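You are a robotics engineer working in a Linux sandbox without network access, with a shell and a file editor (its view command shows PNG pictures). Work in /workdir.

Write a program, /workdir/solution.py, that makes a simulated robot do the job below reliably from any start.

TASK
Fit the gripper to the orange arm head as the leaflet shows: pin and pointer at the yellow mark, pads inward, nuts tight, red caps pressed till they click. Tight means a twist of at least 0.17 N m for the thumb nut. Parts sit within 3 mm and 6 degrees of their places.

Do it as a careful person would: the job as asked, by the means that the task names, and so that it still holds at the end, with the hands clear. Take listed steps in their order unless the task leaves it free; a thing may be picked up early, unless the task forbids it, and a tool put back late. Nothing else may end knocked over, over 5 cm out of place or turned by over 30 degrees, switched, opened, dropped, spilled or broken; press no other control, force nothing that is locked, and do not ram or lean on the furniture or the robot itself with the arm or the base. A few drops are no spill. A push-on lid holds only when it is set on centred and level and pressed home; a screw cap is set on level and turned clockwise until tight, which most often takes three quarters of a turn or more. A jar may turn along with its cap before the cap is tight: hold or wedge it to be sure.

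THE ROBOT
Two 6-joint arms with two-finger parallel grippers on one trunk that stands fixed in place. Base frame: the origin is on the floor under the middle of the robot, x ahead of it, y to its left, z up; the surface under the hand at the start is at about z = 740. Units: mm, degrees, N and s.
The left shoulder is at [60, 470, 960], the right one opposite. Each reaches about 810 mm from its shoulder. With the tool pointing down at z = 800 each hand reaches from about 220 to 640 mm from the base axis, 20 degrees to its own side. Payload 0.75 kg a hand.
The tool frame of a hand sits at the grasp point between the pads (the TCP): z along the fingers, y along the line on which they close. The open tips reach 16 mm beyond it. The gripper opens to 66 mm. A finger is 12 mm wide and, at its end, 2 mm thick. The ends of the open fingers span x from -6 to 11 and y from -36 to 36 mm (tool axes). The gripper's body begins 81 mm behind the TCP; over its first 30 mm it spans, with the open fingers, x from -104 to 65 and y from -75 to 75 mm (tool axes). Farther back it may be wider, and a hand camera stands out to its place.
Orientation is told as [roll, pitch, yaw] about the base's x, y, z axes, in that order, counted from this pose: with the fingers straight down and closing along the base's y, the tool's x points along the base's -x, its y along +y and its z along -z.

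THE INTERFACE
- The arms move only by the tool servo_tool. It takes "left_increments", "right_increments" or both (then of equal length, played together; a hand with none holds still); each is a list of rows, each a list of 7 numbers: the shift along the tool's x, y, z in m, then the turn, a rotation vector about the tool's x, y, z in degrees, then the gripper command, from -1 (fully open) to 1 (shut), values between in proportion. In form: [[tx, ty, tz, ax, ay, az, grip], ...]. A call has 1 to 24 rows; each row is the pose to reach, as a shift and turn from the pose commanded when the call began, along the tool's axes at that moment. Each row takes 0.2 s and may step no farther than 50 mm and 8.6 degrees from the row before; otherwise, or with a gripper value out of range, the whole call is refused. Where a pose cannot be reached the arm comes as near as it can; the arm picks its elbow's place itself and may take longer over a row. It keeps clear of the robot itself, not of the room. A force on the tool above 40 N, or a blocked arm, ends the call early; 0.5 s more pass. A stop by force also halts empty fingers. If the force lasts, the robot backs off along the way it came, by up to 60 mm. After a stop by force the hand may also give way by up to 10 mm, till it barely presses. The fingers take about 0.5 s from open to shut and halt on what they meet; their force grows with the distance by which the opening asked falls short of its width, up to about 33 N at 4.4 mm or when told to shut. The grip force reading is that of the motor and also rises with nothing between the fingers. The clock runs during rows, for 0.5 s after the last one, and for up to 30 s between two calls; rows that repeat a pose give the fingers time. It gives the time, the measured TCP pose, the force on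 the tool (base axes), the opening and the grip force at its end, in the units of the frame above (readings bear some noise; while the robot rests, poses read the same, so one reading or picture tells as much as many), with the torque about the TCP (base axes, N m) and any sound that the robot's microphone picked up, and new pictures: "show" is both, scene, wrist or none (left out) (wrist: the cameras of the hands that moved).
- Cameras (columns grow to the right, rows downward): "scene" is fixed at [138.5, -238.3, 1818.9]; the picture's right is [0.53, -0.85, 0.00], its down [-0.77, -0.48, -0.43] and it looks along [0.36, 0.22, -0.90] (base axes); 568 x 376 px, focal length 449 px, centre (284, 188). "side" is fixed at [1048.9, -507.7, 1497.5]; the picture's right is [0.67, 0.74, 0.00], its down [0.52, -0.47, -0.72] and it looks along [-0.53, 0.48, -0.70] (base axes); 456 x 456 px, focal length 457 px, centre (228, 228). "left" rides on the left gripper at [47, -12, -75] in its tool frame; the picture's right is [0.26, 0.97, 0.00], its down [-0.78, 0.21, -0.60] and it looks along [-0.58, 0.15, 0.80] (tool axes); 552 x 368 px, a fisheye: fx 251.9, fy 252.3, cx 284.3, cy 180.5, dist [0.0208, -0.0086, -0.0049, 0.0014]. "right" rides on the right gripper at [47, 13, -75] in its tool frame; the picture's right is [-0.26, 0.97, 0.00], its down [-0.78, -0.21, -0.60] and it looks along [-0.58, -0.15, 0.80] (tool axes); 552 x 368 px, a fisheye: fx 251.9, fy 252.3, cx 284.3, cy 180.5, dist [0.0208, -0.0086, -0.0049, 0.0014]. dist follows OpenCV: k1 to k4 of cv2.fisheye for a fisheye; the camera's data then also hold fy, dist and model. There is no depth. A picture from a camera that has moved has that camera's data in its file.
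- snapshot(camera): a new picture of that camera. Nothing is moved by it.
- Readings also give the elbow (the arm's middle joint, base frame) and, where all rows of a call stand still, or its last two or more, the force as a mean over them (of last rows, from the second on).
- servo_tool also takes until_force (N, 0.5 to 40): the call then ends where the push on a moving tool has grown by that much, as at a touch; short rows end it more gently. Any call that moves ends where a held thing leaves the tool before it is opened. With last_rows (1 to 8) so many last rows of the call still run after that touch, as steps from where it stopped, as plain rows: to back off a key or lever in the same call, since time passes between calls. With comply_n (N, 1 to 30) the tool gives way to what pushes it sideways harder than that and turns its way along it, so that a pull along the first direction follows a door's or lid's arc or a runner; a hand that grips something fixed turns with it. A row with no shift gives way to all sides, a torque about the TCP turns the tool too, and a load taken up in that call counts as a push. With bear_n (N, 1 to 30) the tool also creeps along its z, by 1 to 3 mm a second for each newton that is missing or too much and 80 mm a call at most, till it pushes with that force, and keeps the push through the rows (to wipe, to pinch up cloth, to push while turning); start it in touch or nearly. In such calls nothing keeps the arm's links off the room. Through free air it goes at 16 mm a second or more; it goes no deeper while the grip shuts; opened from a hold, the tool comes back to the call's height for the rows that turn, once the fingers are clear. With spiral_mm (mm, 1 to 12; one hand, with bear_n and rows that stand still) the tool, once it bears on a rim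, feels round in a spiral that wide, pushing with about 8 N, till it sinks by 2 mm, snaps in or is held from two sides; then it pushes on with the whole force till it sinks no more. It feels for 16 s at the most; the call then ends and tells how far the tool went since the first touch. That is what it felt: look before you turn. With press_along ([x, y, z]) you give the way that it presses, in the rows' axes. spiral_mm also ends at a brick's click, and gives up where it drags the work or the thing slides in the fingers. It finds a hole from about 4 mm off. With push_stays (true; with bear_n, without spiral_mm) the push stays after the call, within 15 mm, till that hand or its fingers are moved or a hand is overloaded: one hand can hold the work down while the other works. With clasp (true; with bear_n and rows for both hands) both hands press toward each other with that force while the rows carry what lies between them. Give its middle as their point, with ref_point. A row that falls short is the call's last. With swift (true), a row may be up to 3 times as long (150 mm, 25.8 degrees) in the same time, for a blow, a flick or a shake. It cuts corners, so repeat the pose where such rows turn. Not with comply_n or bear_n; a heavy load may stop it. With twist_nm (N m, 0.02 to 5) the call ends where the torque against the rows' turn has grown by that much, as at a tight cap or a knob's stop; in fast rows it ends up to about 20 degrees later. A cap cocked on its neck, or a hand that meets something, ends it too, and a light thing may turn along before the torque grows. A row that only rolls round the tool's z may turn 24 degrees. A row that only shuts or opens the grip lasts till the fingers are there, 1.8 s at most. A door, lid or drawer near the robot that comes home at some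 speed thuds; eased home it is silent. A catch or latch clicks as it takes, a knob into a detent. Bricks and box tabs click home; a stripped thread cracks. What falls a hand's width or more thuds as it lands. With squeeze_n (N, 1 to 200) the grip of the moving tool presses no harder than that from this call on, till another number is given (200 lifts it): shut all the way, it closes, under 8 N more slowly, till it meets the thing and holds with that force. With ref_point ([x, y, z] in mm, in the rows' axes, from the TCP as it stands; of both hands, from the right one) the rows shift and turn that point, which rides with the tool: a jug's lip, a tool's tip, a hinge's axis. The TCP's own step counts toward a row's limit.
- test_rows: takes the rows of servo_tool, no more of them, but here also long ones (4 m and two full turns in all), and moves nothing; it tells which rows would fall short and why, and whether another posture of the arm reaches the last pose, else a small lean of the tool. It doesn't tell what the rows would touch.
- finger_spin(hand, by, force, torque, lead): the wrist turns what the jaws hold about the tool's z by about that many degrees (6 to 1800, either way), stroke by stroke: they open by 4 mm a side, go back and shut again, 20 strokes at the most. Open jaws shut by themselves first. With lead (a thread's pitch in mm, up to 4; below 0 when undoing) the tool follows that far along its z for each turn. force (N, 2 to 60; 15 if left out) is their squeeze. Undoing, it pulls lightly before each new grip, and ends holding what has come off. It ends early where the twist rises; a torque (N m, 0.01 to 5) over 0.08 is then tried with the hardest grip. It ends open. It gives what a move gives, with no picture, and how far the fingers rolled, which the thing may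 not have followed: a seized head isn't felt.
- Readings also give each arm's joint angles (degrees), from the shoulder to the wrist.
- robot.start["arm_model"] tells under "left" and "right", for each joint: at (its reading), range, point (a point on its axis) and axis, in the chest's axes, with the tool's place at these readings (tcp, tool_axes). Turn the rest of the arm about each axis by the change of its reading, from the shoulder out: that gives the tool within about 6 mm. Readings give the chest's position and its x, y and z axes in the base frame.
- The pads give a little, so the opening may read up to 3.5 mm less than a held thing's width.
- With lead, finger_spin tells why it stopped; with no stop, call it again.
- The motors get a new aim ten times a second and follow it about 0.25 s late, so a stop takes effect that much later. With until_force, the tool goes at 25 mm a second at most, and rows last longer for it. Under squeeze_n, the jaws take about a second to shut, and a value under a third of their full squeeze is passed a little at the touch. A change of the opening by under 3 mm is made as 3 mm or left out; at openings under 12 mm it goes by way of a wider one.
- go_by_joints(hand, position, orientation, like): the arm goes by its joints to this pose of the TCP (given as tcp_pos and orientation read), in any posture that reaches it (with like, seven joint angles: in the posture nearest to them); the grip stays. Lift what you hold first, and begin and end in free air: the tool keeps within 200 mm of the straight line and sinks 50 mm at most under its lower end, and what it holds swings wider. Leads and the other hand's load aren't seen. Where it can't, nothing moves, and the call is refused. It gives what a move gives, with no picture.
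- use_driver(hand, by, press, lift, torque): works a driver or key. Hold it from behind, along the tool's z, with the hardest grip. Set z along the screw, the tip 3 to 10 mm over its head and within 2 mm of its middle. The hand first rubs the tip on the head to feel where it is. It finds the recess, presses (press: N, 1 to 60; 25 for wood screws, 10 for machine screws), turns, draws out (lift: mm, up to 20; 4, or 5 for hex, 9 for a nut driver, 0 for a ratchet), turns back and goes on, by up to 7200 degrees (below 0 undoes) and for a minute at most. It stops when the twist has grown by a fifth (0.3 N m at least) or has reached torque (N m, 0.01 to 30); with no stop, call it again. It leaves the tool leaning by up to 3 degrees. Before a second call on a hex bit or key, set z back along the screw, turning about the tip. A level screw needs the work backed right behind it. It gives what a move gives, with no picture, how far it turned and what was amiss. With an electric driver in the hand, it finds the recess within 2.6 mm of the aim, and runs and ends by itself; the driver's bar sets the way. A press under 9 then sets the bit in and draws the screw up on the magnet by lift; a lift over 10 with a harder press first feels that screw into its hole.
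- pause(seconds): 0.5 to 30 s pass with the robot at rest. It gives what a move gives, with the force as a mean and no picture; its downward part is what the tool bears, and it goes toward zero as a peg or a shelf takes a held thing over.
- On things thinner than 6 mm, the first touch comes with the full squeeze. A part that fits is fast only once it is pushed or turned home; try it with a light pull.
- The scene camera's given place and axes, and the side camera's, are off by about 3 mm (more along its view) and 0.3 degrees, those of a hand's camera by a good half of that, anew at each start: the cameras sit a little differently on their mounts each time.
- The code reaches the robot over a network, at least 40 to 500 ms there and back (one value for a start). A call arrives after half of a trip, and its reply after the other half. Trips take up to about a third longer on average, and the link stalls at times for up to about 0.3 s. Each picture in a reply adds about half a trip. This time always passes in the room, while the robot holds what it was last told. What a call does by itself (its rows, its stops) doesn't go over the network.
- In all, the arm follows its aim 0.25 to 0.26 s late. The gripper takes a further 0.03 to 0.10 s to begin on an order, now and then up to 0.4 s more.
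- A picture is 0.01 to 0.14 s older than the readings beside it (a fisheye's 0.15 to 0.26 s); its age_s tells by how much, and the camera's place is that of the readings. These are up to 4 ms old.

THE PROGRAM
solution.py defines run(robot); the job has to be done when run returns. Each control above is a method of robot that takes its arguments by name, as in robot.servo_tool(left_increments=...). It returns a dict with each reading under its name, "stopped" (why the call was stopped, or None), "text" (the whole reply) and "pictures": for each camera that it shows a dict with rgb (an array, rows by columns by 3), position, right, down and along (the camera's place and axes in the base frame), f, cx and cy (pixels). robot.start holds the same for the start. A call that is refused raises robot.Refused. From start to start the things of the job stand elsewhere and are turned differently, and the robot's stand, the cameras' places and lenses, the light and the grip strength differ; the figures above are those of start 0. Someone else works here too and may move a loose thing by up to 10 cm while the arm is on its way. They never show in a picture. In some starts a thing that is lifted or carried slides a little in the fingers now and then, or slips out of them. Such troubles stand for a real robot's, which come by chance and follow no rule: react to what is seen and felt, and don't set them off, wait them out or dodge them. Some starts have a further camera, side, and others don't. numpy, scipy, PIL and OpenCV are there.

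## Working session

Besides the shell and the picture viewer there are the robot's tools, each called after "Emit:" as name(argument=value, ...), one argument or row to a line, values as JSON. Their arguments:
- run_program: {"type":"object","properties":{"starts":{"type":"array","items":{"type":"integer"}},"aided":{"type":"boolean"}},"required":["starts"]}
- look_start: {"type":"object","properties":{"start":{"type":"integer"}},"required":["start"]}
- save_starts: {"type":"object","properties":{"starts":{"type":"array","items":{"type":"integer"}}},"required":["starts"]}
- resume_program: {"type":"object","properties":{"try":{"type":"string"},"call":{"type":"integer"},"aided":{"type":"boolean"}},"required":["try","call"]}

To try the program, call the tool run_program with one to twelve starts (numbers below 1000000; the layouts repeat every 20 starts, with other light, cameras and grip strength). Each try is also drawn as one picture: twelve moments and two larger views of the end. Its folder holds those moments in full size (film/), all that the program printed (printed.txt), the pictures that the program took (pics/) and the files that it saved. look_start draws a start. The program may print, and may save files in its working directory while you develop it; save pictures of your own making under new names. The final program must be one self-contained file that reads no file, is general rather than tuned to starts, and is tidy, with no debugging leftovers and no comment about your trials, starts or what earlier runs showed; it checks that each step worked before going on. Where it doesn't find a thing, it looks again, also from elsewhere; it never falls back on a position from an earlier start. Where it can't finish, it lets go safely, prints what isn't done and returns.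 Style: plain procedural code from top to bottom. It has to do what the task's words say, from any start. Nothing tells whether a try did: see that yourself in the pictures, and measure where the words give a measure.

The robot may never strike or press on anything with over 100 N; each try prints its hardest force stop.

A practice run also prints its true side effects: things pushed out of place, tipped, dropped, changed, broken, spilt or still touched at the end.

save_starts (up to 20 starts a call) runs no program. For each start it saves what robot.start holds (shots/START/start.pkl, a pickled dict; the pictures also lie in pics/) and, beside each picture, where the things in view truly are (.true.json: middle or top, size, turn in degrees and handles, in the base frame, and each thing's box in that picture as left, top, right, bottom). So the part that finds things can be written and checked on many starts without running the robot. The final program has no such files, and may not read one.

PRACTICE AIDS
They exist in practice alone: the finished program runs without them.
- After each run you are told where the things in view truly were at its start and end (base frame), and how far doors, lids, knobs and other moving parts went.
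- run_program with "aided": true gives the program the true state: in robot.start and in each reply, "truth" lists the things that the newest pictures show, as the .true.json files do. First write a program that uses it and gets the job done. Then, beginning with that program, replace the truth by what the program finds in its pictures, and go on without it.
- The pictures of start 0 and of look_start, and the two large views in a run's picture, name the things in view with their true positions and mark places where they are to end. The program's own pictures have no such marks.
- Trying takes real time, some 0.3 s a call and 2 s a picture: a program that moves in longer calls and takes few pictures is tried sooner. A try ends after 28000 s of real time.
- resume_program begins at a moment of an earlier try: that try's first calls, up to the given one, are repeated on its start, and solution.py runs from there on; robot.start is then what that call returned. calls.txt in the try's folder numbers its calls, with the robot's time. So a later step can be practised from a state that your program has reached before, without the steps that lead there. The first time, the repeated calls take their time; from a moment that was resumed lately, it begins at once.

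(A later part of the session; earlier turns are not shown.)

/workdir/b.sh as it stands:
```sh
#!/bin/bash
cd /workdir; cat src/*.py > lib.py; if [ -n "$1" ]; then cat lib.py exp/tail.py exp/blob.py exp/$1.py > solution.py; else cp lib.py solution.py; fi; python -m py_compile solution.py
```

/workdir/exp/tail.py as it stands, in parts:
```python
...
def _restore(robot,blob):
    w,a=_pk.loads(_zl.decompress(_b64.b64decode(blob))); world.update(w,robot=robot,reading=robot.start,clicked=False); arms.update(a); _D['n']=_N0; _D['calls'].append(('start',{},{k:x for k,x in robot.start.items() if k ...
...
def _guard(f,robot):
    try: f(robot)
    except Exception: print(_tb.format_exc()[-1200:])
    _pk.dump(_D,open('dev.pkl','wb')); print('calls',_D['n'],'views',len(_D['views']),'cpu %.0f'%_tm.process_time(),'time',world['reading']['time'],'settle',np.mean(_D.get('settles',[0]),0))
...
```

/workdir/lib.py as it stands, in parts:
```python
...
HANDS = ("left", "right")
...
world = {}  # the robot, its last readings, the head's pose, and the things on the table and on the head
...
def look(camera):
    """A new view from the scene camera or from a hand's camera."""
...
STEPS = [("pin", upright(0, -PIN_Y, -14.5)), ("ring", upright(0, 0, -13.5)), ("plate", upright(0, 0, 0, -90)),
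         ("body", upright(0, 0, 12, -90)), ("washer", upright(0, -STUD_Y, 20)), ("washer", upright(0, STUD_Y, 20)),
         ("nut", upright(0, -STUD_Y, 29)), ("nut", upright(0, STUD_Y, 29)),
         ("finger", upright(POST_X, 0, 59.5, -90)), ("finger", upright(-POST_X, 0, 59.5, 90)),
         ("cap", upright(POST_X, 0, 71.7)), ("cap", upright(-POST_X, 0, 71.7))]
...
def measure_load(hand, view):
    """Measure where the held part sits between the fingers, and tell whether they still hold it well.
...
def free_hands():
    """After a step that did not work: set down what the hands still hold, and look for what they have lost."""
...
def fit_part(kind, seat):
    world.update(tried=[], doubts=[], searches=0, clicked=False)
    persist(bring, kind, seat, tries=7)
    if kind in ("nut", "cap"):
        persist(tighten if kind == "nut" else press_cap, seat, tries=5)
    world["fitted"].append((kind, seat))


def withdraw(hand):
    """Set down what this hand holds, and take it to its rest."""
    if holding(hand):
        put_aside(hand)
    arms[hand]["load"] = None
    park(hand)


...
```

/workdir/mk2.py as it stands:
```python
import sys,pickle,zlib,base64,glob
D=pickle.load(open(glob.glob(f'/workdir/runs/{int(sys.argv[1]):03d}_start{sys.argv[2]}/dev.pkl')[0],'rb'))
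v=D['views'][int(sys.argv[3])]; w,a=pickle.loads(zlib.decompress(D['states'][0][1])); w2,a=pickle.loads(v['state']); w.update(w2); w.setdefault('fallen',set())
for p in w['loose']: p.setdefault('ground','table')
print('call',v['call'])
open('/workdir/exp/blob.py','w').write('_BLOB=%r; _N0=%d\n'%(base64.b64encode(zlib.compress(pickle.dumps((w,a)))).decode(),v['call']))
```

```bash
cd /workdir && cat src/d_motion.py src/e_plan.py
```

```text
# ---------------------------------------------------------------- what is known

world = {}  # the robot, its last readings, the head's pose, and the things on the table and on the head
arms = {}  # for each hand: its last command, its calibration, how its joints trail, and what it holds


def ask(control, **arguments):
    reply = getattr(world["robot"], control)(**arguments)
    if "left_tcp_pos" in reply:
        world["reading"] = reply
    for sound in re.findall("snap|click|pop", str(reply.get("heard", ""))):
        world["clicked"] = sound != "pop"
    return reply


def reading(hand, name):
    return np.array(world["reading"][f"{hand}_{name}"], float)


def read_pose(hand):
    T = pose(reading(hand, "tcp_pos"))
    T[:3, :3] = Rotation.from_euler("xyz", reading(hand, "orientation"), degrees=True).as_matrix()
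    return T @ DOWN


def read_joints(hand):
    """The joint readings, sharpened with the finer reading of the tool's pose."""
    q = np.delete(reading(hand, "joint angles"), 2)
    J = jacobian(hand, q)
    return q + np.linalg.solve(J.T @ J + 0.5 * np.eye(6), J.T @ difference(read_pose(hand), forward(hand, q)))


def joints(hand):
    return read_joints(hand) + arms[hand]["offsets"]


def tool(hand):
    return forward(hand, joints(hand))


def head_model():
    """The head with the parts fitted so far, in its own frame."""
    return HEAD + [s for kind, seat in world["fitted"] for s in placed(MODELS[kind], seat)]


def head_solids():
    return [] if world["head"] is None else placed(head_model(), world["head"])


def obstacles(*but):
    parts = [part for part in world["loose"] if not any(part is other for other in but)]
    return head_solids() + [dict(s, margin=3) for part in parts for s in solids_of(part["kind"], part["pose"])] + [ROBOT_STAND]


def look(camera):
    """A new view from the scene camera or from a hand's camera."""
    picture = ask("snapshot", camera=camera)["pictures"][camera]
    table = table_colour(picture["rgb"])
    if table is not None:
        world["greens"].setdefault(camera, []).append(table)
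    greens = world["greens"].get(camera, [np.array([117.0, 150, 122])])
    view = make_view(picture, camera_pose(picture), np.median(greens, 0))
    if camera in HANDS:
        view.update(joints=read_joints(camera), tool=tool(camera), pose=tool(camera) @ arms[camera]["mount"],
                    jaws=jaw_solids(reading(camera, "grip_width")))
    return view


# ---------------------------------------------------------------- keeping clear

def filled(corners, spacing):
    """Points along a closed outline."""
    return np.concatenate([np.linspace(a, b, int(norm(b - a) / spacing) + 1, endpoint=False)
                           for a, b in zip(corners, np.roll(corners, -1, 0))])


def box_points(x0, x1, y0, y1, z0, z1, spacing=14):
    axes = [np.linspace(a, b, int((b - a) / spacing) + 2) for a, b in ((x0, x1), (y0, y1), (z0, z1))]
    grid = np.stack(np.meshgrid(*axes), -1).reshape(-1, 3)
    return grid[((grid == grid.min(0)) | (grid == grid.max(0))).any(1)]


JAW_POINTS = np.concatenate([filled(jaw_corners([np.interp(-z, -JAW[:, 0], column) for column in JAW.T], 0, 1), 4 - z / 12)
                             for z in (15.5, 12, 8, 4, 0, -4, -9, -14, -20, -26, -32, -38, -46, -52, -58, -68, -80)])
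PALM_POINTS = np.concatenate([box_points(-24, 24, -75, 75, -111, -81), box_points(38, 66, -25, 25, -96, -70, 10),
                              box_points(-105, -55, -28, 28, -145, -100), box_points(-34, 34, -34, 34, -235, -125, 40)])
HAND_CORNERS = np.array([[0.6, 0, 15.5, 1], [9.9, 0, 15.5, 1], [68, 0, -67, 1], [-109, 0, -95, 1]])  # lowest when it leans


def hand_points(openings, load=None):
    """Points on the hand at one or more openings and on what it holds, in the tool frame, and the room that each should keep."""
    jaw = np.concatenate([JAW_POINTS + [0, opening / 2, 0] for opening in np.atleast_1d(openings)])
    points = np.concatenate([jaw, jaw * [1, -1, 1], PALM_POINTS])
    room = 0.06 * np.maximum(norm(points[:, [0, 2]] - TIP[[0, 2], 3], axis=1) - 40, 0)
    outline = carried(load["pose"], OUTLINES[load["kind"]]) if load else np.zeros((0, 3))
    return np.r_[points, outline], np.r_[room, np.zeros(len(outline))]


def clearance(T, shape, solids):
    """The least room left between the hand's shape at this pose and the table, the walls or the solids."""
    points, room = carried(T, shape[0]), shape[1]
    near = within(solids, points.min(0) - 30, points.max(0) + 30)
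    walls = [np.maximum(on_map(grid, points), points[:, 2] - top) - 4 for top, grid in world["walls"]]
    return (np.minimum.reduce([distances(near, points), points[:, 2] - TABLE_Z, *walls]) - room).min()


def strain(hand, T):
    """How awkward this tool pose, or each of a stack of poses, is for the arm; infinite where it is out of reach."""
    stretch, q = norm(wrist_reach(hand, T), axis=-1), backward(hand, T)
    roll, bend, spin = q.T[3:]
    fine = (210 < stretch) & (stretch < 599) & ((JOINT_LOW < q) & (q < JOINT_HIGH)).all(-1) & (bend > 16) & (abs(roll) < 125)
    cost = (np.maximum(stretch - 560, 0) / 26) ** 2 + (np.maximum(40 - bend, 0) / 16) ** 2 + (roll / 90) ** 2 + (spin / 200) ** 2
    return np.where(fine, cost, np.inf)


def within_reach(hand, T, stretch=600.5):
    """The pose, drawn in towards the shoulder where it lies too far out."""
    d = wrist_reach(hand, T)
    share = min(np.sqrt(max(stretch ** 2 - d[2] ** 2, 0)) / np.hypot(d[0], d[1]), 1)
    return pose((share - 1) * d * [1, 1, 0]) @ T


def between(start, goal, step, long_way=False):
    """Tool poses along the straight way from one to another, turning the short or the long way round."""
    way = difference(goal @ TIP, start @ TIP)
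    way[3:] *= 1 - long_way * 360 / max(norm(way[3:]), 1e-6)
    count = int(max(norm(way[:3]) / step, norm(way[3:]) * 4 / step)) + 1
    return [pose((start @ TIP)[:3, 3] + share * way[:3], share * way[3:]) @ pose(turn=twist(start)[3:]) @ inv(TIP)
            for share in np.arange(1, count + 1) / count]


def straight(hand, start, goal, step):
    """Joint angles along the straight way from one tool pose to another."""
    return [backward(hand, within_reach(hand, T)) for T in between(start, goal, step)]


def swing(hand, start, end, step):
    """Joint angles along the even way from one posture to another."""
    poses = [forward(hand, q) for q in np.linspace(start, end, 9)]
    ways = np.array([difference(b, a) for a, b in zip(poses, poses[1:])])
    count = int(max(8 * norm(ways[:, :3], axis=1).max(), 40 * norm(ways[:, 3:], axis=1).max(), 5 * abs(end - start).max()) / step) + 1
    return list(np.linspace(start, end, count + 1)[1:])


def wanted_room(T, ends, rooms):
    """The room to keep at this pose; near the ends of a way, no more than they have themselves."""
    return min(22, *(rooms - 1 + 0.35 * norm(ends[:, :2, 3] - T[:2, 3], axis=1)))


def arches(hand, ends, rooms, shape, solids):
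    """Low ways for a held part, arched over what lies between the ends; first those that do not tilt it."""
    start, goal = ends
    swung = [forward(hand, q) for q in swing(hand, joints(hand), backward(hand, within_reach(hand, goal)), 12)]
    for poses in (between(start, goal, 12), between(start, goal, 12, long_way=True), swung):
        lifts = np.zeros(len(poses) + 1)
        for i, T in enumerate(poses[:-1], 1):
            wanted = wanted_room(T, ends, rooms) + 2
            lifts[i] = 9 + next((h for h in range(0, 300, 6) if clearance(within_reach(hand, raised(T, h)), shape, solids) > wanted), 300)
        for _ in range(len(lifts) ** 2):
            lifts[1:-1] = np.maximum(lifts[1:-1], (lifts[:-2] + lifts[2:]) / 2)
        corners = [raised(T, lifts[i]) for i, T in enumerate([start] + poses) if i % 2 or not 1 < i < len(poses) - 2]
        path = np.array([q for a, b in zip(corners, corners[1:]) for q in straight(hand, a, b, 25)])
        steady = abs(np.diff(path, axis=0, prepend=[joints(hand)])).max() < 15
        if steady and lifts.max() < 300 and ((JOINT_LOW - 4 < path) & (path < JOINT_HIGH + 4)).all():
            yield path


def bridges(hand, ends, step):
    """Ways that go up, across and down again, ever higher."""
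    start, goal = ends
    for level in range(int(ends[:, 2, 3].min()), 1180, 30):
        up, over = (within_reach(hand, raised(T, max(level - T[2, 3], 0))) for T in ends)
        path = straight(hand, start, up, step * 0.6)
        yield path + swing(hand, path[-1], backward(hand, over), step) + straight(hand, over, goal, step * 0.6)


def route(hand, goal):
    """A way to the goal that keeps clear of everything and is no higher than it has to be."""
    load, ends, solids = arms[hand]["load"], np.array([tool(hand), goal]), obstacles()
    shape = hand_points(reading(hand, "grip_width"), load)
    rooms, best = np.array([clearance(T, shape, solids) for T in ends]), (-np.inf, None)
    for path in itertools.chain(arches(hand, ends, rooms, shape, solids) if load else (), bridges(hand, ends, 24 if load else 34)):
        path, spare = list(np.clip(path, JOINT_LOW - 2, JOINT_HIGH + 2)), np.inf
        for T in [forward(hand, q) for a, b in zip([path[0]] + path, path) for q in ((a + b) / 2, b)]:
            spare = min(spare, clearance(T, shape, solids) - wanted_room(T, ends, rooms.min()))
            if spare < best[0]:
                break
        if spare >= 0:
            return path
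        best = max(best, (spare, path), key=lambda option: option[0])
    if best[0] < -6:
        raise Trouble(f"the {hand} hand has no clear way")
    return best[1]


# ---------------------------------------------------------------- moving
# Each joint sags under its load and, by friction, stops short of its command; the commands allow for both. Rows count
# from the commanded pose, which is not told, so it is reckoned anew after each free move.

WEIGHT = dict(plate=0.25, body=1.3)  # as a share of an arm link's
SHOULDER_LIFT = 36.5  # the torque that the shoulder lifts with ease; at 5 per cent more it stalls
STIFFNESS = np.array([2.4, 3.5, 2.4, 0.5, 0.5, 0.5])  # N m for a degree


def gravity(hand, q, kind):
    """The torque on each joint from the arm's weight and from a part of this kind in the hand, in link weights times mm per degree."""
    points = np.array([F[:3, 3] for F in links(hand, q)])
    masses = ((1, (points[1] + points[2]) / 2, 2), (1, (points[2] + points[3]) / 2, 3), (1.2, (3 * points[5] + points[6]) / 4, 6),
              (WEIGHT.get(kind, 0), points[6], 6))
    return -sum(mass * jacobian(hand, q, point)[2] * (np.arange(6) < count) for mass, point, count in masses)


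def overload(hand, T, kind):
    """By how many per cent a part of this kind at this tool pose loads the shoulder beyond what it lifts with ease."""
    return max(100 * (gravity(hand, backward(hand, T), kind)[1] / SHOULDER_LIFT - 1), 0)


def trail(hand, q):
    """For each joint in this posture: how far it sags beyond its command, and how far friction holds it back."""
    load = arms[hand]["load"]
    lever = gravity(hand, q, load and load["kind"])
    return lever * [0, 0.066, 0.07, 0.4, 0.3, 0], abs(lever) * [0, 0.028, 0.012, 0, 0, 0] + [0.31, 0.17, 0.34, 0.05, 0.08, 0.18]


def send(hand, poses, **options):
    """Command these poses of the tool, one for each row. Gives the last reply."""
    arm, steps = arms[hand], []
    for T in poses:
        last = steps[-1] if steps else arm["sent"]
        way = twist(inv(last) @ T)
        count = int(max(norm(way[:3]) / 48, norm(way[3:]) / 8.3)) + 1
        steps += [last @ pose(way[:3] * i / count, way[3:] * i / count) for i in range(1, count + 1)]
    for first in range(0, len(steps), 24):
        batch = steps[first:first + 24]
        rows = [[*(twist(inv(arm["sent"]) @ T) * [1e-3, 1e-3, 1e-3, 1, 1, 1]).tolist(), 1 - arm["opening"] / 33] for T in batch]
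        reply = ask("servo_tool", **{f"{hand}_increments": rows}, **options)
        arm["sent"] = batch[-1]
        if reply["stopped"]:
            arm["sent"] = read_pose(hand)
            break
        if "out of reach" in reply["text"]:
            arm["sent"] = forward(hand, read_joints(hand) - trail(hand, joints(hand))[0])
            return dict(reply, stopped="out of reach")
    return reply


def follow(hand, path, free=True, push=0.0, **options):
    """Take the joints along this path, which is free if it ends in free air, with a downward push (N) for all or each row."""
    arm, here, way, commands = arms[hand], joints(hand), np.zeros(6), []
    for q, force in zip(path, np.broadcast_to(push, len(path))):
        moves = abs(q - here) > 0.025
        way, here = np.where(moves, np.sign(q - here), way), np.where(moves, q, here)
        sag, friction = trail(hand, q)
        torques = -force * np.degrees(jacobian(hand, q, (forward(hand, q) @ TIP)[:3, 3])[2]) / 1000
        commands.append(q - arm["offsets"] - sag + way * friction + torques / STIFFNESS)
    reply = send(hand, [forward(hand, q) for q in commands], **options)
    if free and not reply["stopped"]:
        miss = joints(hand) - path[-1]
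        chance = np.clip(miss, -0.5, 0.5) * [0.2, 0.2, 0.2, 0.5, 0.5, 0.5] * abs(way) + np.clip(miss, -friction, friction) * (way == 0)
        arm["sent"] = forward(hand, commands[-1] + miss - chance)
    return reply


def glide(hand, goal, step=8.0, **options):
    return follow(hand, straight(hand, tool(hand), goal, step), **options)


def travel(hand, goal):
    for other in HANDS:
        if other != hand and norm(goal[:3, 3] - rest_pose(hand)[:3, 3]) > 1:
            park(other)
    reply = follow(hand, route(hand, goal))
    if reply["stopped"]:
        raise Trouble(f"the {hand} arm was stopped: {reply['stopped']}")


def settle(hand, goal, point=TIP, within=0.8, tries=4):
    """Bring a point of the tool to where it lies at the goal; its height matters least. Gives the miss that is left."""
    weight = np.array([1, 1, 0.3, 1, 1, 1])
    for attempt in range(tries + 1):
        q = joints(hand)
        now = forward(hand, q) @ point
        miss = difference(goal @ point, now) * weight
        if attempt == tries or max(norm(miss[:3]), norm(miss[3:])) < within or reading(hand, "ft_force")[2] > 12:
            return norm(miss[:3])
        J = jacobian(hand, q, now[:3, 3]) * weight[:, None]
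        step = np.linalg.solve(J.T @ J + 0.1 * np.eye(6), J.T @ miss)
        follow(hand, [q + step / 2, q + step])


def grip(hand, opening, rows=3, **options):
    """Open or shut the fingers while the arm rests."""
    arms[hand]["opening"] = float(np.clip(opening, 0, 66))
    return send(hand, [arms[hand]["sent"]] * rows, **options)


def vantages(hand, kind, T, distance, solids):
    """Tool poses from which this hand's camera sees a part at this pose well, best first and well apart."""
    middle, outline = middle_of(kind, T), carried(T, OUTLINES[kind]) + [0, 0, 1]
    heading, shape, options, chosen = np.degrees(np.arctan2(*(middle - shoulder(hand))[1::-1])), hand_points(66), [], []
< truncated lines 301-352 >
    world["calibration"] = least_squares(misses, world["calibration"], loss="soft_l1", f_scale=2, x_scale=spread, max_nfev=12).x
    world["head"], own = unpack(world["calibration"])
    for hand in HANDS:
        arms[hand]["offsets"], arms[hand]["mount"] = own[hand]


def sight_head(hand, view, rough):
    """Measure the head in this view and add that to the calibration. Tells whether it was seen well."""
    model, T = head_model(), world["head"]
    axis = pose(view["pose"][:3, 3]) @ pose(turn=twist(view["tool"])[3:])
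    turns = (-6, -3, 0, 3, 6) if rough else (0,)
    T = max((match_colours(view, model, axis @ pose(turn=(0, 0, turn)) @ inv(axis) @ T, 54 if rough else 24, ground=None)
             for turn in turns), key=lambda match: match[0])[1]
    starts = [T @ pose(turn=(0, 0, turn)) for turn in (0, -3, 3)] + [world["head"]]
    T = max((fit_edges(view, model, T, (10, 10, 10, 4, 4, 4), (8, 6, 4, 3, 2, 1.5)) for T in starts), key=lambda fit: fit[0])[1]
    found, T, information = fit_edges(view, model, T, (10, 10, 10, 4, 4, 4), (2, 1.5, 1, 1))
    if found < 0.6:
        return False
    doubt = 4 * inv(information + 1e-4 * np.eye(6)) + np.diag([0.25, 0.25, 0.25, 0.05, 0.05, 0.05]) ** 2
    world["sightings"].append((hand, view["joints"], inv(view["pose"]) @ T, np.linalg.cholesky(inv(doubt)).T))
    refine_calibration()
    return True


def calibrate(hand):
    """Look at the flange from several postures that differ as much as possible."""
    centre, solids, shape = world["head"][:3, 3], obstacles(), hand_points(66)
    heading = np.degrees(np.arctan2(*(centre - shoulder(hand))[1::-1]))
    stands = [(yaw, lean, back) for yaw in (0, -35, 35, -65, 65) for lean in (25, 10, 35, -10) for back in (125, 85)]
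    poses = [tool_at(centre, heading + yaw, lean) @ pose((-22, 0, -back)) for yaw, lean, back in stands]
    poses = [within_reach(hand, T, 585) for T in poses if norm(within_reach(hand, T, 585)[:3, 3] - T[:3, 3]) < 50]
    poses = [T for T in poses if strain(hand, T) < 4.5 and clearance(T, shape, solids) > 22]
    tried, good = [], 0
    while good < 5 and len(tried) < min(len(poses), 12):
        aim = max(poses, key=lambda T: min(norm(backward(hand, T) - q) for q in tried)) if good else poses[len(tried)]
        tried.append(backward(hand, aim))
        good += sight_head(hand, look_from(hand, within_reach(hand, raised(aim, 0 if good else 20))), rough=good < 2)
    if good < 3:
        raise Trouble(f"the {hand} hand's camera does not see the flange well")


# ---------------------------------------------------------------- keeping track of the loose parts
# A loose part has a kind, a pose, and the ground that it rests on (None: it is stuck in its seat).

# The steps of the leaflet: each part and its seat on the head.
STEPS = [("pin", upright(0, -PIN_Y, -14.5)), ("ring", upright(0, 0, -13.5)), ("plate", upright(0, 0, 0, -90)),
         ("body", upright(0, 0, 12, -90)), ("washer", upright(0, -STUD_Y, 20)), ("washer", upright(0, STUD_Y, 20)),
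         ("nut", upright(0, -STUD_Y, 29)), ("nut", upright(0, STUD_Y, 29)),
         ("finger", upright(POST_X, 0, 59.5, -90)), ("finger", upright(-POST_X, 0, 59.5, 90)),
         ("cap", upright(POST_X, 0, 71.7)), ("cap", upright(-POST_X, 0, 71.7))]
MOST_SEARCHES = 16  # for one step


def kinds_left():
    return [kind for kind, _ in STEPS[len(world["fitted"]):]]


def known(kind):
    return [part for part in world["loose"] if part["kind"] == kind]


def missing(kind):
    return kinds_left().count(kind) - len(known(kind))


def overlap(a, b):
    return distances(solids_of(b["kind"], b["pose"]), middle_of(a["kind"], a["pose"])[None] * [1, 1, 0])[0] < 8


def doubt(part, share):
    """Trust this part less, and likewise any fallen part that shows in its place later on."""
    part["sure"] *= share
    world["doubts"].append(middle_of(part["kind"], part["pose"]))


def note_parts(view):
    """Bring the list of loose parts up to date with this view."""
    head, eye, kinds = head_solids(), view["pose"][:3, 3], sorted(set(kinds_left()))
    area = (world["walls"][0][1] > 6) & (world["table"] > 4) & (np.hypot(MAP_X - eye[0], MAP_Y - eye[1]) < 450)
    parts = find_parts(view, kinds, head, area)
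    for kind in world["fallen"].intersection(kinds):
        for part in find_fallen(view, kind, obstacles(*known(kind)), area):
            doubts = sum(norm(middle_of(kind, part["pose"]) - place) < 20 for place in world["doubts"])
            parts.append(dict(part, sure=part["sure"] * 0.65 ** doubts))
    for part in world["loose"]:
        kind, T, ground = part["kind"], part["pose"], part["ground"]
        if not ground or norm(T[:3, 3] - eye) > 420 or share_shown(view, kind, T, obstacles(part)) < 0.7:
            parts.append(dict(part, fresh=not ground))
        elif match_colours(view, model_of(kind, T), T, 12, head, ground)[0] > 0.45:
            parts.append(dict(part, fresh=True, sure=0.8 * part["sure"]))
    world["loose"] = kept = []
    for part in sorted(parts, key=lambda part: -part["sure"]):
        if missing(part["kind"]) and part["sure"] > 0.25 and not any(overlap(part, p) or overlap(p, part) for p in kept):
            kept.append(part)


def overview(hand, variant):
    """Views of the table on this hand's side, from places that differ with the variant."""
    y, yaw = ((250, 0), (130, -25), (370, 15), (60, -50))[variant % 4]
    views = []
    for x, lean in ((260, 0), (390, 0), (500, 5)):
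        T = within_reach(hand, tool_at((x - 15 * (variant % 3), y * SIDE[hand], 985), yaw * SIDE[hand], lean), 590)
        if np.isfinite(strain(hand, T)):
            views.append(look_from(hand, T))
    return views


def search(kind, count, rounds):
    """Look over the table, from ever new places, till so many parts of this kind are known."""
    for attempt in range(rounds):
        if len(known(kind)) >= count or world["searches"] == MOST_SEARCHES:
            return
        if attempt == 2:
            world["fallen"].add(kind)
        for view in overview(HANDS[world["searches"] % 2], 1 + world["searches"] // 2):
            note_parts(view)
        world["searches"] += 1


def recover(hand, kind):
    """Look for a part that has dropped: below the hand, then round the head, then all over the table."""
    world["fallen"].add(kind)
    below = upright(*(tool(hand) @ TIP)[:2, 3], TABLE_Z)
    places = [world["head"]] if distances(head_solids(), below[None, :3, 3])[0] < 0 else [below, world["head"]]
    for place in places:
        for stand in vantages(hand, kind, place, 130, obstacles())[:3]:
            if missing(kind):
                note_parts(look_from(hand, stand))
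    search(kind, kinds_left().count(kind), 4)


# ---------------------------------------------------------------- choosing a hand and a grip
# The flange lies at the edge of the arms' reach, so the tool mostly has to lean. A part that no hand can both take and
# fit is first set down in a better place, and one that has fallen over is stood up by the same means.

# Where the fingertips go on each part: x, y, the height from above and from below, the tool's turns, the part's width,
# and the least and the most that the tool may lean against the part's upright.
HOLDS = {"pin": [(0, 0, 15.3, 9.7, (0,), 12, -90, 90)], "ring": [(0, 0, 14.8, 9.2, (0,), 28, -90, 90)],
         "plate": [(0, 0, 2, 2, (0, 180), 50, -54, 54)],
         "body": [(0, 0, 20, 20, (90, 270), 42, -54, 54),
                  (29, 0, 1.5, 1.5, (0,), 32, -54, -12), (29, 0, 1.5, 1.5, (180,), 32, 24, 54),
                  (-29, 0, 1.5, 1.5, (180,), 32, -54, -12), (-29, 0, 1.5, 1.5, (0,), 32, 24, 54)],
         "washer": [(0, 0, 1.5, 7.5, (0,), 22, -90, 90)], "nut": [(0, 0, 11, 22, (0,), 24, -174, 180)],
         "finger": [(0, -19.6, 33, 33, (90, 270), 24, -174, 180), (0, -21.6, 35, 45, (0, 180), 12.7, -90, 90)],
         "cap": [(0, 0, 6, 13, (0,), 18, -174, 180)]}
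MOST_LEAN = dict.fromkeys(MODELS, 55) | dict(finger=91, cap=91)  # a cap behind its finger is only reached from the side

# How far above its seat each part first meets what takes it.
DEPTH = dict(pin=14.5, ring=13.5, plate=37, body=25, washer=17, nut=8, finger=21, cap=9.5)
HOVER = 7.0
FIRST_TURN = 40  # a nut is turned this far before the fingers first let go of it


def grasps(kind):
    """All ways to hold a part, each with the tool's pose in the part's frame and the lever that makes the part pivot."""
    ways = []
    for x, y, low, high, yaws, width, least, most in HOLDS[kind]:
        for yaw, lean in itertools.product(yaws, range(least, most + 1, 6)):
            height = np.interp(abs(lean), (0, 50, 130, 180), (low, low + 3.8, high - 3.8, high))
            beyond = 4 * np.sign(lean) * (55 < abs(lean) < 125)
            ways.append(dict(tool=upright(x, y, height, yaw) @ tool_at((beyond, 0, 0), 0, lean), width=width, lean=lean,
                             lever=abs(carried(upright(0, 0, 0, -yaw), (x, y, 0))[0])))
    return ways


def symmetries(kind):
    """The turns about its own axes that leave a part as it is."""
    turns = [pose(turn=(0, 0, turn)) for turn in (range(0, 360, 5) if kind in ROUND else (0,))]
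    flip = pose(2 * MIDDLES[kind], (0, 180, 0))
    return np.array(turns + [T @ flip for T in turns if kind in REVERSIBLE])


GRASPS, SYMMETRIES = ({kind: table(kind) for kind in MODELS} for table in (grasps, symmetries))


def gap(grasp, ground):
    """How far the fingers open round a part that rests on this ground, or in its seat."""
    return min(grasp["width"] + (16 if ground == "table" else 11 if ground else 7 if grasp["lean"] < 55 else -1), 66)


def stands_at(hand, kind, place, ways):
    """For each of these grasps: the tool poses that hold a part at this place, and how awkward each is for the arm."""
    T = place["pose"]
    stands = (T @ SYMMETRIES[kind]) @ np.array([grasp["tool"] for grasp in ways])[:, None]
    lean = np.degrees(np.arctan2(-stands[..., 2, 0], -stands[..., 2, 2]))
    fine = (abs(stands[..., 2, 1]) < 0.07) & (abs(lean) < MOST_LEAN[kind])
    fine[fine] = (stands[fine][:, 2] @ HAND_CORNERS.T).min(1) > TABLE_Z
    if place["ground"]:
        onward, weight, blind = pose((0, 0, 40)), 0.5, 0
    else:
        onward = T @ pose((0, 0, DEPTH[kind] + HOVER), (0, 0, -FIRST_TURN * (kind == "nut"))) @ inv(T)
        weight, blind = 1, (np.minimum(lean[fine], 0) / 20) ** 2
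    costs = np.full(fine.shape, np.inf)
    costs[fine] = weight * (strain(hand, stands[fine]) + strain(hand, onward @ stands[fine])) + (lean[fine] / 45) ** 2 + blind
    return stands, costs


def best_stand(hand, kind, place, grasp, solids):
    """The cost of holding a part at this place with this grasp, clear of the solids, and the tool's best pose for that."""
    (stands,), (costs,) = stands_at(hand, kind, place, [grasp])
    shape, best = hand_points([gap(grasp, place["ground"]), grasp["width"] - 3]), (np.inf, None)
    for i in np.argsort(costs):
        if costs[i] >= best[0] - 0.05:
            break
        room = clearance(raised(stands[i], 6), shape, solids)
        cost = costs[i] + (max(6 - room, 0) / 2) ** 2 + overload(hand, stands[i], kind) ** 2 * (0.15 if place["ground"] else 0.6)
        if cost < best[0] and room > 0.2 and clearance(stands[i], shape, solids) > 0.2:
            best = (cost, stands[i])
    return best


def free_places(kind, rests, solids):
    """Places near the table's middle, and for a cap on the flange, where this part would rest clear of the others."""
    cells = map_points(np.ones(MAP_X.shape, bool), TABLE_Z)
    room = np.minimum.reduce([distances(solids, cells).reshape(MAP_X.shape), world["walls"][0][1] - 10, world["table"] + 4])
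    poses = [spun(kind, resting(kind, rest, np.array([0, 0, TABLE_Z])), turn)
             for rest in rests for turn in ((0,) if spins_freely(kind, rest) else range(0, 360, 30))]
    spots = np.array([(x, y, 0) for x in range(270, 560, 15) for y in range(-400, 401, 15)], float)
    spare = np.array([on_map(room, (spots[:, None] + carried(T, OUTLINES[kind])).reshape(-1, 3)).reshape(len(spots), -1).min(1) for T in poses])
    rank, chosen, places = np.hypot(spots[:, 0] - 330, spots[:, 1]) - 2 * np.minimum(spare.max(0), 45), [], []
    for i in np.argsort(rank):
        if len(chosen) < 12 and spare[:, i].max() > 12 and all(norm(spots[i] - other) > 60 for other in chosen):
            chosen.append(spots[i])
            places += [dict(pose=pose(spots[i]) @ T, ground="table") for T, left in zip(poses, spare[:, i]) if left > 12]
    if kind == "cap":
        flange = [world["head"] @ upright(a * x, b * y, 0) for a, b in itertools.product((1, -1), (1, -1)) for x, y in ((49, 44), (40, 52))]
        places += [dict(pose=T, ground="grey") for T in flange if distances(solids, T[None, :3, 3] + [0, 0, 5])[0] > 4]
    return places


def plan(part, seat):
    """The first move of the cheapest chain of moves that takes this part to its seat; its cost is infinite if there is none.

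    The chain runs through a graph of places and of ways to hold the part. Its links are checked for room when first used.
    """
    kind, solids = part["kind"], obstacles(part)
    rests = [np.eye(4)] + (FALLEN[kind] if part["pose"][2, 2] < 0.9 else [])
    sunk = max(TABLE_Z - carried(part["pose"], OUTLINES[kind])[:, 2].min(), 0)
    places = [dict(part, pose=raised(part["pose"], sunk)), dict(pose=world["head"] @ seat, ground=None)]
    places += free_places(kind, rests, solids)
    ways, count, stands = list(itertools.product(HANDS, GRASPS[kind])), len(places), {}
    extra = np.add.outer([2 + world["detours"] + (place["pose"][2, 2] < 0.9) for place in places], [g["lever"] / 10 for _, g in ways])
    extra[0] += [sum(2 * np.exp(-((grasp["lean"] - lean) / 10) ** 2) for used, lean in world["tried"] if used == hand) for hand, grasp in ways]
    costs = extra + [np.concatenate([stands_at(hand, kind, place, GRASPS[kind])[1].min(1) for hand in HANDS]) for place in places]
    rows, columns = np.nonzero(np.isfinite(costs))
    graph = csr_matrix((costs[rows, columns], (rows, count + columns)), (count + len(ways),) * 2)
    while True:
        totals, following = dijkstra(graph, directed=False, indices=1, return_predecessors=True)
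        if not np.isfinite(totals[0]):
            return dict(cost=np.inf, hand=HANDS[int(part["pose"][1, 3] < 0)])
        chain = [0]
        while chain[-1] != 1:
            chain.append(following[chain[-1]])
        fresh = [(place, way - count) for place, way in map(sorted, zip(chain, chain[1:])) if (place, way - count) not in stands]
        if not fresh:
            way, target = chain[1] - count, chain[2]
            return dict(cost=totals[0], hand=ways[way][0], grasp=ways[way][1], start=stands[0, way], end=stands[target, way],
                        ground=places[target]["ground"])
        for place, way in fresh:
            cost, stands[place, way] = best_stand(ways[way][0], kind, places[place], ways[way][1], solids)
            graph[place, count + way] = cost + extra[place, way]
```

```bash
cd /workdir && sed -n 280,302p runs/035_start239/log.txt | cut -c1-200
```

```text
 612 enter True 
 613 lower -1.0 (2,) -> 0.5 xy[ 0.5 -0.5]
 614 lower 0.5 (0,) -> 0.5 xy[ 0.2 -0.2]
 617 measure_head f0.76 [-0.5  1.4 -1.  -0.3  0.2 -0.4]
 617 locate v86 0.82 [0.  0.2 1.5] e [0.82 0.82 0.53 0.37] c [0.87 0.86 0.79 0.57] 
 620 note_parts v87 fi0.75(649,-184)
 620 choose ==== finger <649.1 -184.0 739.9 y-53.0 t0.0> right lean24 cost14.6 RELAY<322.0 -115.0 740.0 y90.0 t0.0> t1168
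 623 part v88 0.90 [-0.5 -0.  -0.2  0.  -0.   0.4] 
 629 load v89 f1.00 (tight 0.77 wide 0.77) [-0.5  0.5 -0.4  0.2 -0.  -0.1] w23.0 t0.4 
 632 load v90 f1.00 (tight 0.55 wide 0.71) [ 1.9 -0.  -0.1 -0.3  1.4  0.4] w22.8 t1.6 
 634 lower 6.0 () -> 6.3 xy[-0.4  0.7]
 635 lower -2.0 (1.5,) -> 0.5 xy[-0.4  0.4]
 638 part v91 0.84 [-1.7 -0.9 -0.3  0.  -0.   1. ] 
 643 note_parts v92 fi0.79(320,-119) ca0.66(469,-293)
 643 choose ==== finger <320.9 -119.1 740.2 y90.9 t0.0> left lean30 cost7.6  t1211
 647 part v93 0.89 [-0.1  0.5  0.7 -0.   0.   0.4] 
 657 load v94 f1.00 (tight 0.42 wide 0.87) [ 6.8  1.  11.6 -0.2  2.6  0.9] w12.0 t2.3 
 660 load v95 f0.00 (tight 0.47 wide 0.93) [ 2.2  1.5  2.9  3.8 -0.3 -3.1] w7.8 t5.3 
660 Trying again: the finger has slid between the fingers
 666 note_parts v96 ca0.68(537,-134)
 669 note_parts v97 
 672 note_parts v98 
 681 note_parts v99 
```

```bash
cd /workdir && python mk2.py 35 239 94 && cat > exp/t15.py <<'E'
def _exp(robot):
    _restore(robot,_BLOB); world.update(searches=0)
    measure_load('left',look('left'))
    free_hands()
    for kind,seat in STEPS[len(world['fitted']):10]: fit_part(kind,seat)
    for hand in HANDS: withdraw(hand)
def run(robot): _guard(_exp,robot)
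E
./b.sh t15; ls runs/035_start239 | head
```

```text
call 657
calls.txt
dev.pkl
film
film.png
log.txt
pics
printed.txt
solution.py
```

Emit:
resume_program(
  try="035_start239",
  call=657,
)

```text
start 239: the program ran to its end; ended at 1296 s after 43 calls; force stops 0; side effects: none; picture: runs/036_start239/film.png
truly, at the start (base frame, mm): centring ring middle [322.0, -25.0, 752.0], turned 25.0 degrees; index pin middle [321.0, 38.0, 752.0], turned -14.0 degrees; adaptor plate middle [414.0, 262.0, 746.0], turned -38.0 degrees; gripper body middle [635.0, 251.0, 774.0], turned -107.0 degrees; thick washer middle [423.0, -343.0, 744.0], turned 65.0 degrees; gripper finger middle [640.0, -185.0, 767.0], turned -52.0 degrees; thick washer middle [470.0, -150.0, 744.0], turned 3.0 degrees; gripper finger middle [536.0, -258.0, 767.0], turned -124.0 degrees; thumb nut middle [351.0, -107.0, 752.0], turned -162.0 degrees; lock cap middle [537.0, -130.0, 748.0], turned -113.0 degrees; thumb nut middle [405.0, -180.0, 752.0], turned 27.0 degrees; lock cap middle [468.0, -286.0, 748.0], turned 166.0 degrees
truly, at the end (base frame, mm): centring ring middle [490.0, 20.0, 839.0], turned 68.0 degrees; index pin middle [490.0, -15.0, 838.0], turned 48.0 degrees; adaptor plate middle [490.0, 20.0, 846.0], turned -90.0 degrees; gripper body middle [490.0, 14.0, 886.0], turned -90.0 degrees; thick washer middle [490.0, 80.0, 864.0], turned 131.0 degrees; gripper finger middle [455.0, 20.0, 927.0], turned 90.0 degrees; thick washer middle [490.0, -40.0, 864.0], turned -30.0 degrees; gripper finger middle [525.0, 21.0, 927.0], turned -90.0 degrees; thumb nut middle [490.0, -40.0, 881.0], turned -121.0 degrees; lock cap middle [537.0, -130.0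, 748.0], turned -113.0 degrees; thumb nut middle [490.0, 80.0, 881.0], turned 60.0 degrees; lock cap middle [468.0, -286.0, 748.0], turned 166.0 degrees
calls 700 views 8 cpu 8 time 1296.1 settle [1.67 1.29]
```

```bash
cd /workdir && cut -c1-200 runs/036_start239/log.txt
```

```text
 658 load v0 f1.00 (tight 0.43 wide 0.89) [ 6.8  1.  11.5 -0.2  2.7  0.8] w12.0 t2.4 
 660 load v1 f1.00 (tight 0.87 wide 0.87) [-0.1 -0.   0.1  0.  -0.   0. ] w12.0 t0.4 
 663 lower 6.0 () -> 6.1 xy[ 0.7 -0.1]
 664 lower -2.0 (1.5,) -> 0.4 xy[-1.4 -1.2]
 667 part v2 0.91 [-0.7 -0.1  0.5  0.   0.   0.5] 
 670 note_parts v3 fi0.77(321,-115) ca0.65(470,-294)
 670 choose ==== finger <321.5 -115.9 740.4 y90.7 t0.0> left lean30 cost5.6  t1248
 675 part v4 0.90 [-0.1  1.1  0.3 -0.   0.  -0.1] 
 684 load v5 f1.00 (tight 0.78 wide 0.87) [-0.6  0.6 -1.2  0.3 -0.1 -0.3] w12.0 t0.4 
 688 load v6 f1.00 (tight 0.84 wide 0.89) [ 0.1  0.1 -0.1  0.1 -0.  -0. ] w12.0 t0.1 
 688 measure_head f0.79 [ 0.9 -0.3 -0.9 -0.1  0.   0.1]
 689 lower 24.0 () -> 25.1 xy[0.1 0.4]
 690 lower 19.0 (2.5,) -> 14.6 xy[2.2 1.7]
 690 enter True 
 691 lower 5.6 (2,) -> 5.1 xy[0.7 0.9]
 692 lower -1.0 (np.int64(2),) -> 1.8 xy[-0.2 -0.1]
 693 lower -1.0 (np.int64(2),) -> 2.0 xy[-0.2  0.1]
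 694 lower -1.0 (np.int64(4),) -> 2.0 xy[-0.1  0.1]
 695 lower 2.0 (0,) -> 3.0 xy[0.2 0. ]
 698 measure_head f0.79 [ 0.6 -0.3  0.1 -0.1 -0.   0.1]
 698 locate v7 0.89 [-0.  -0.1  0.8] e [0.89 0.89 0.57 0.5 ] c [0.7  0.7  0.7  0.49] 
700 calls 700 views 8 cpu 8 time 1296.1 settle [1.67 1.29]
```

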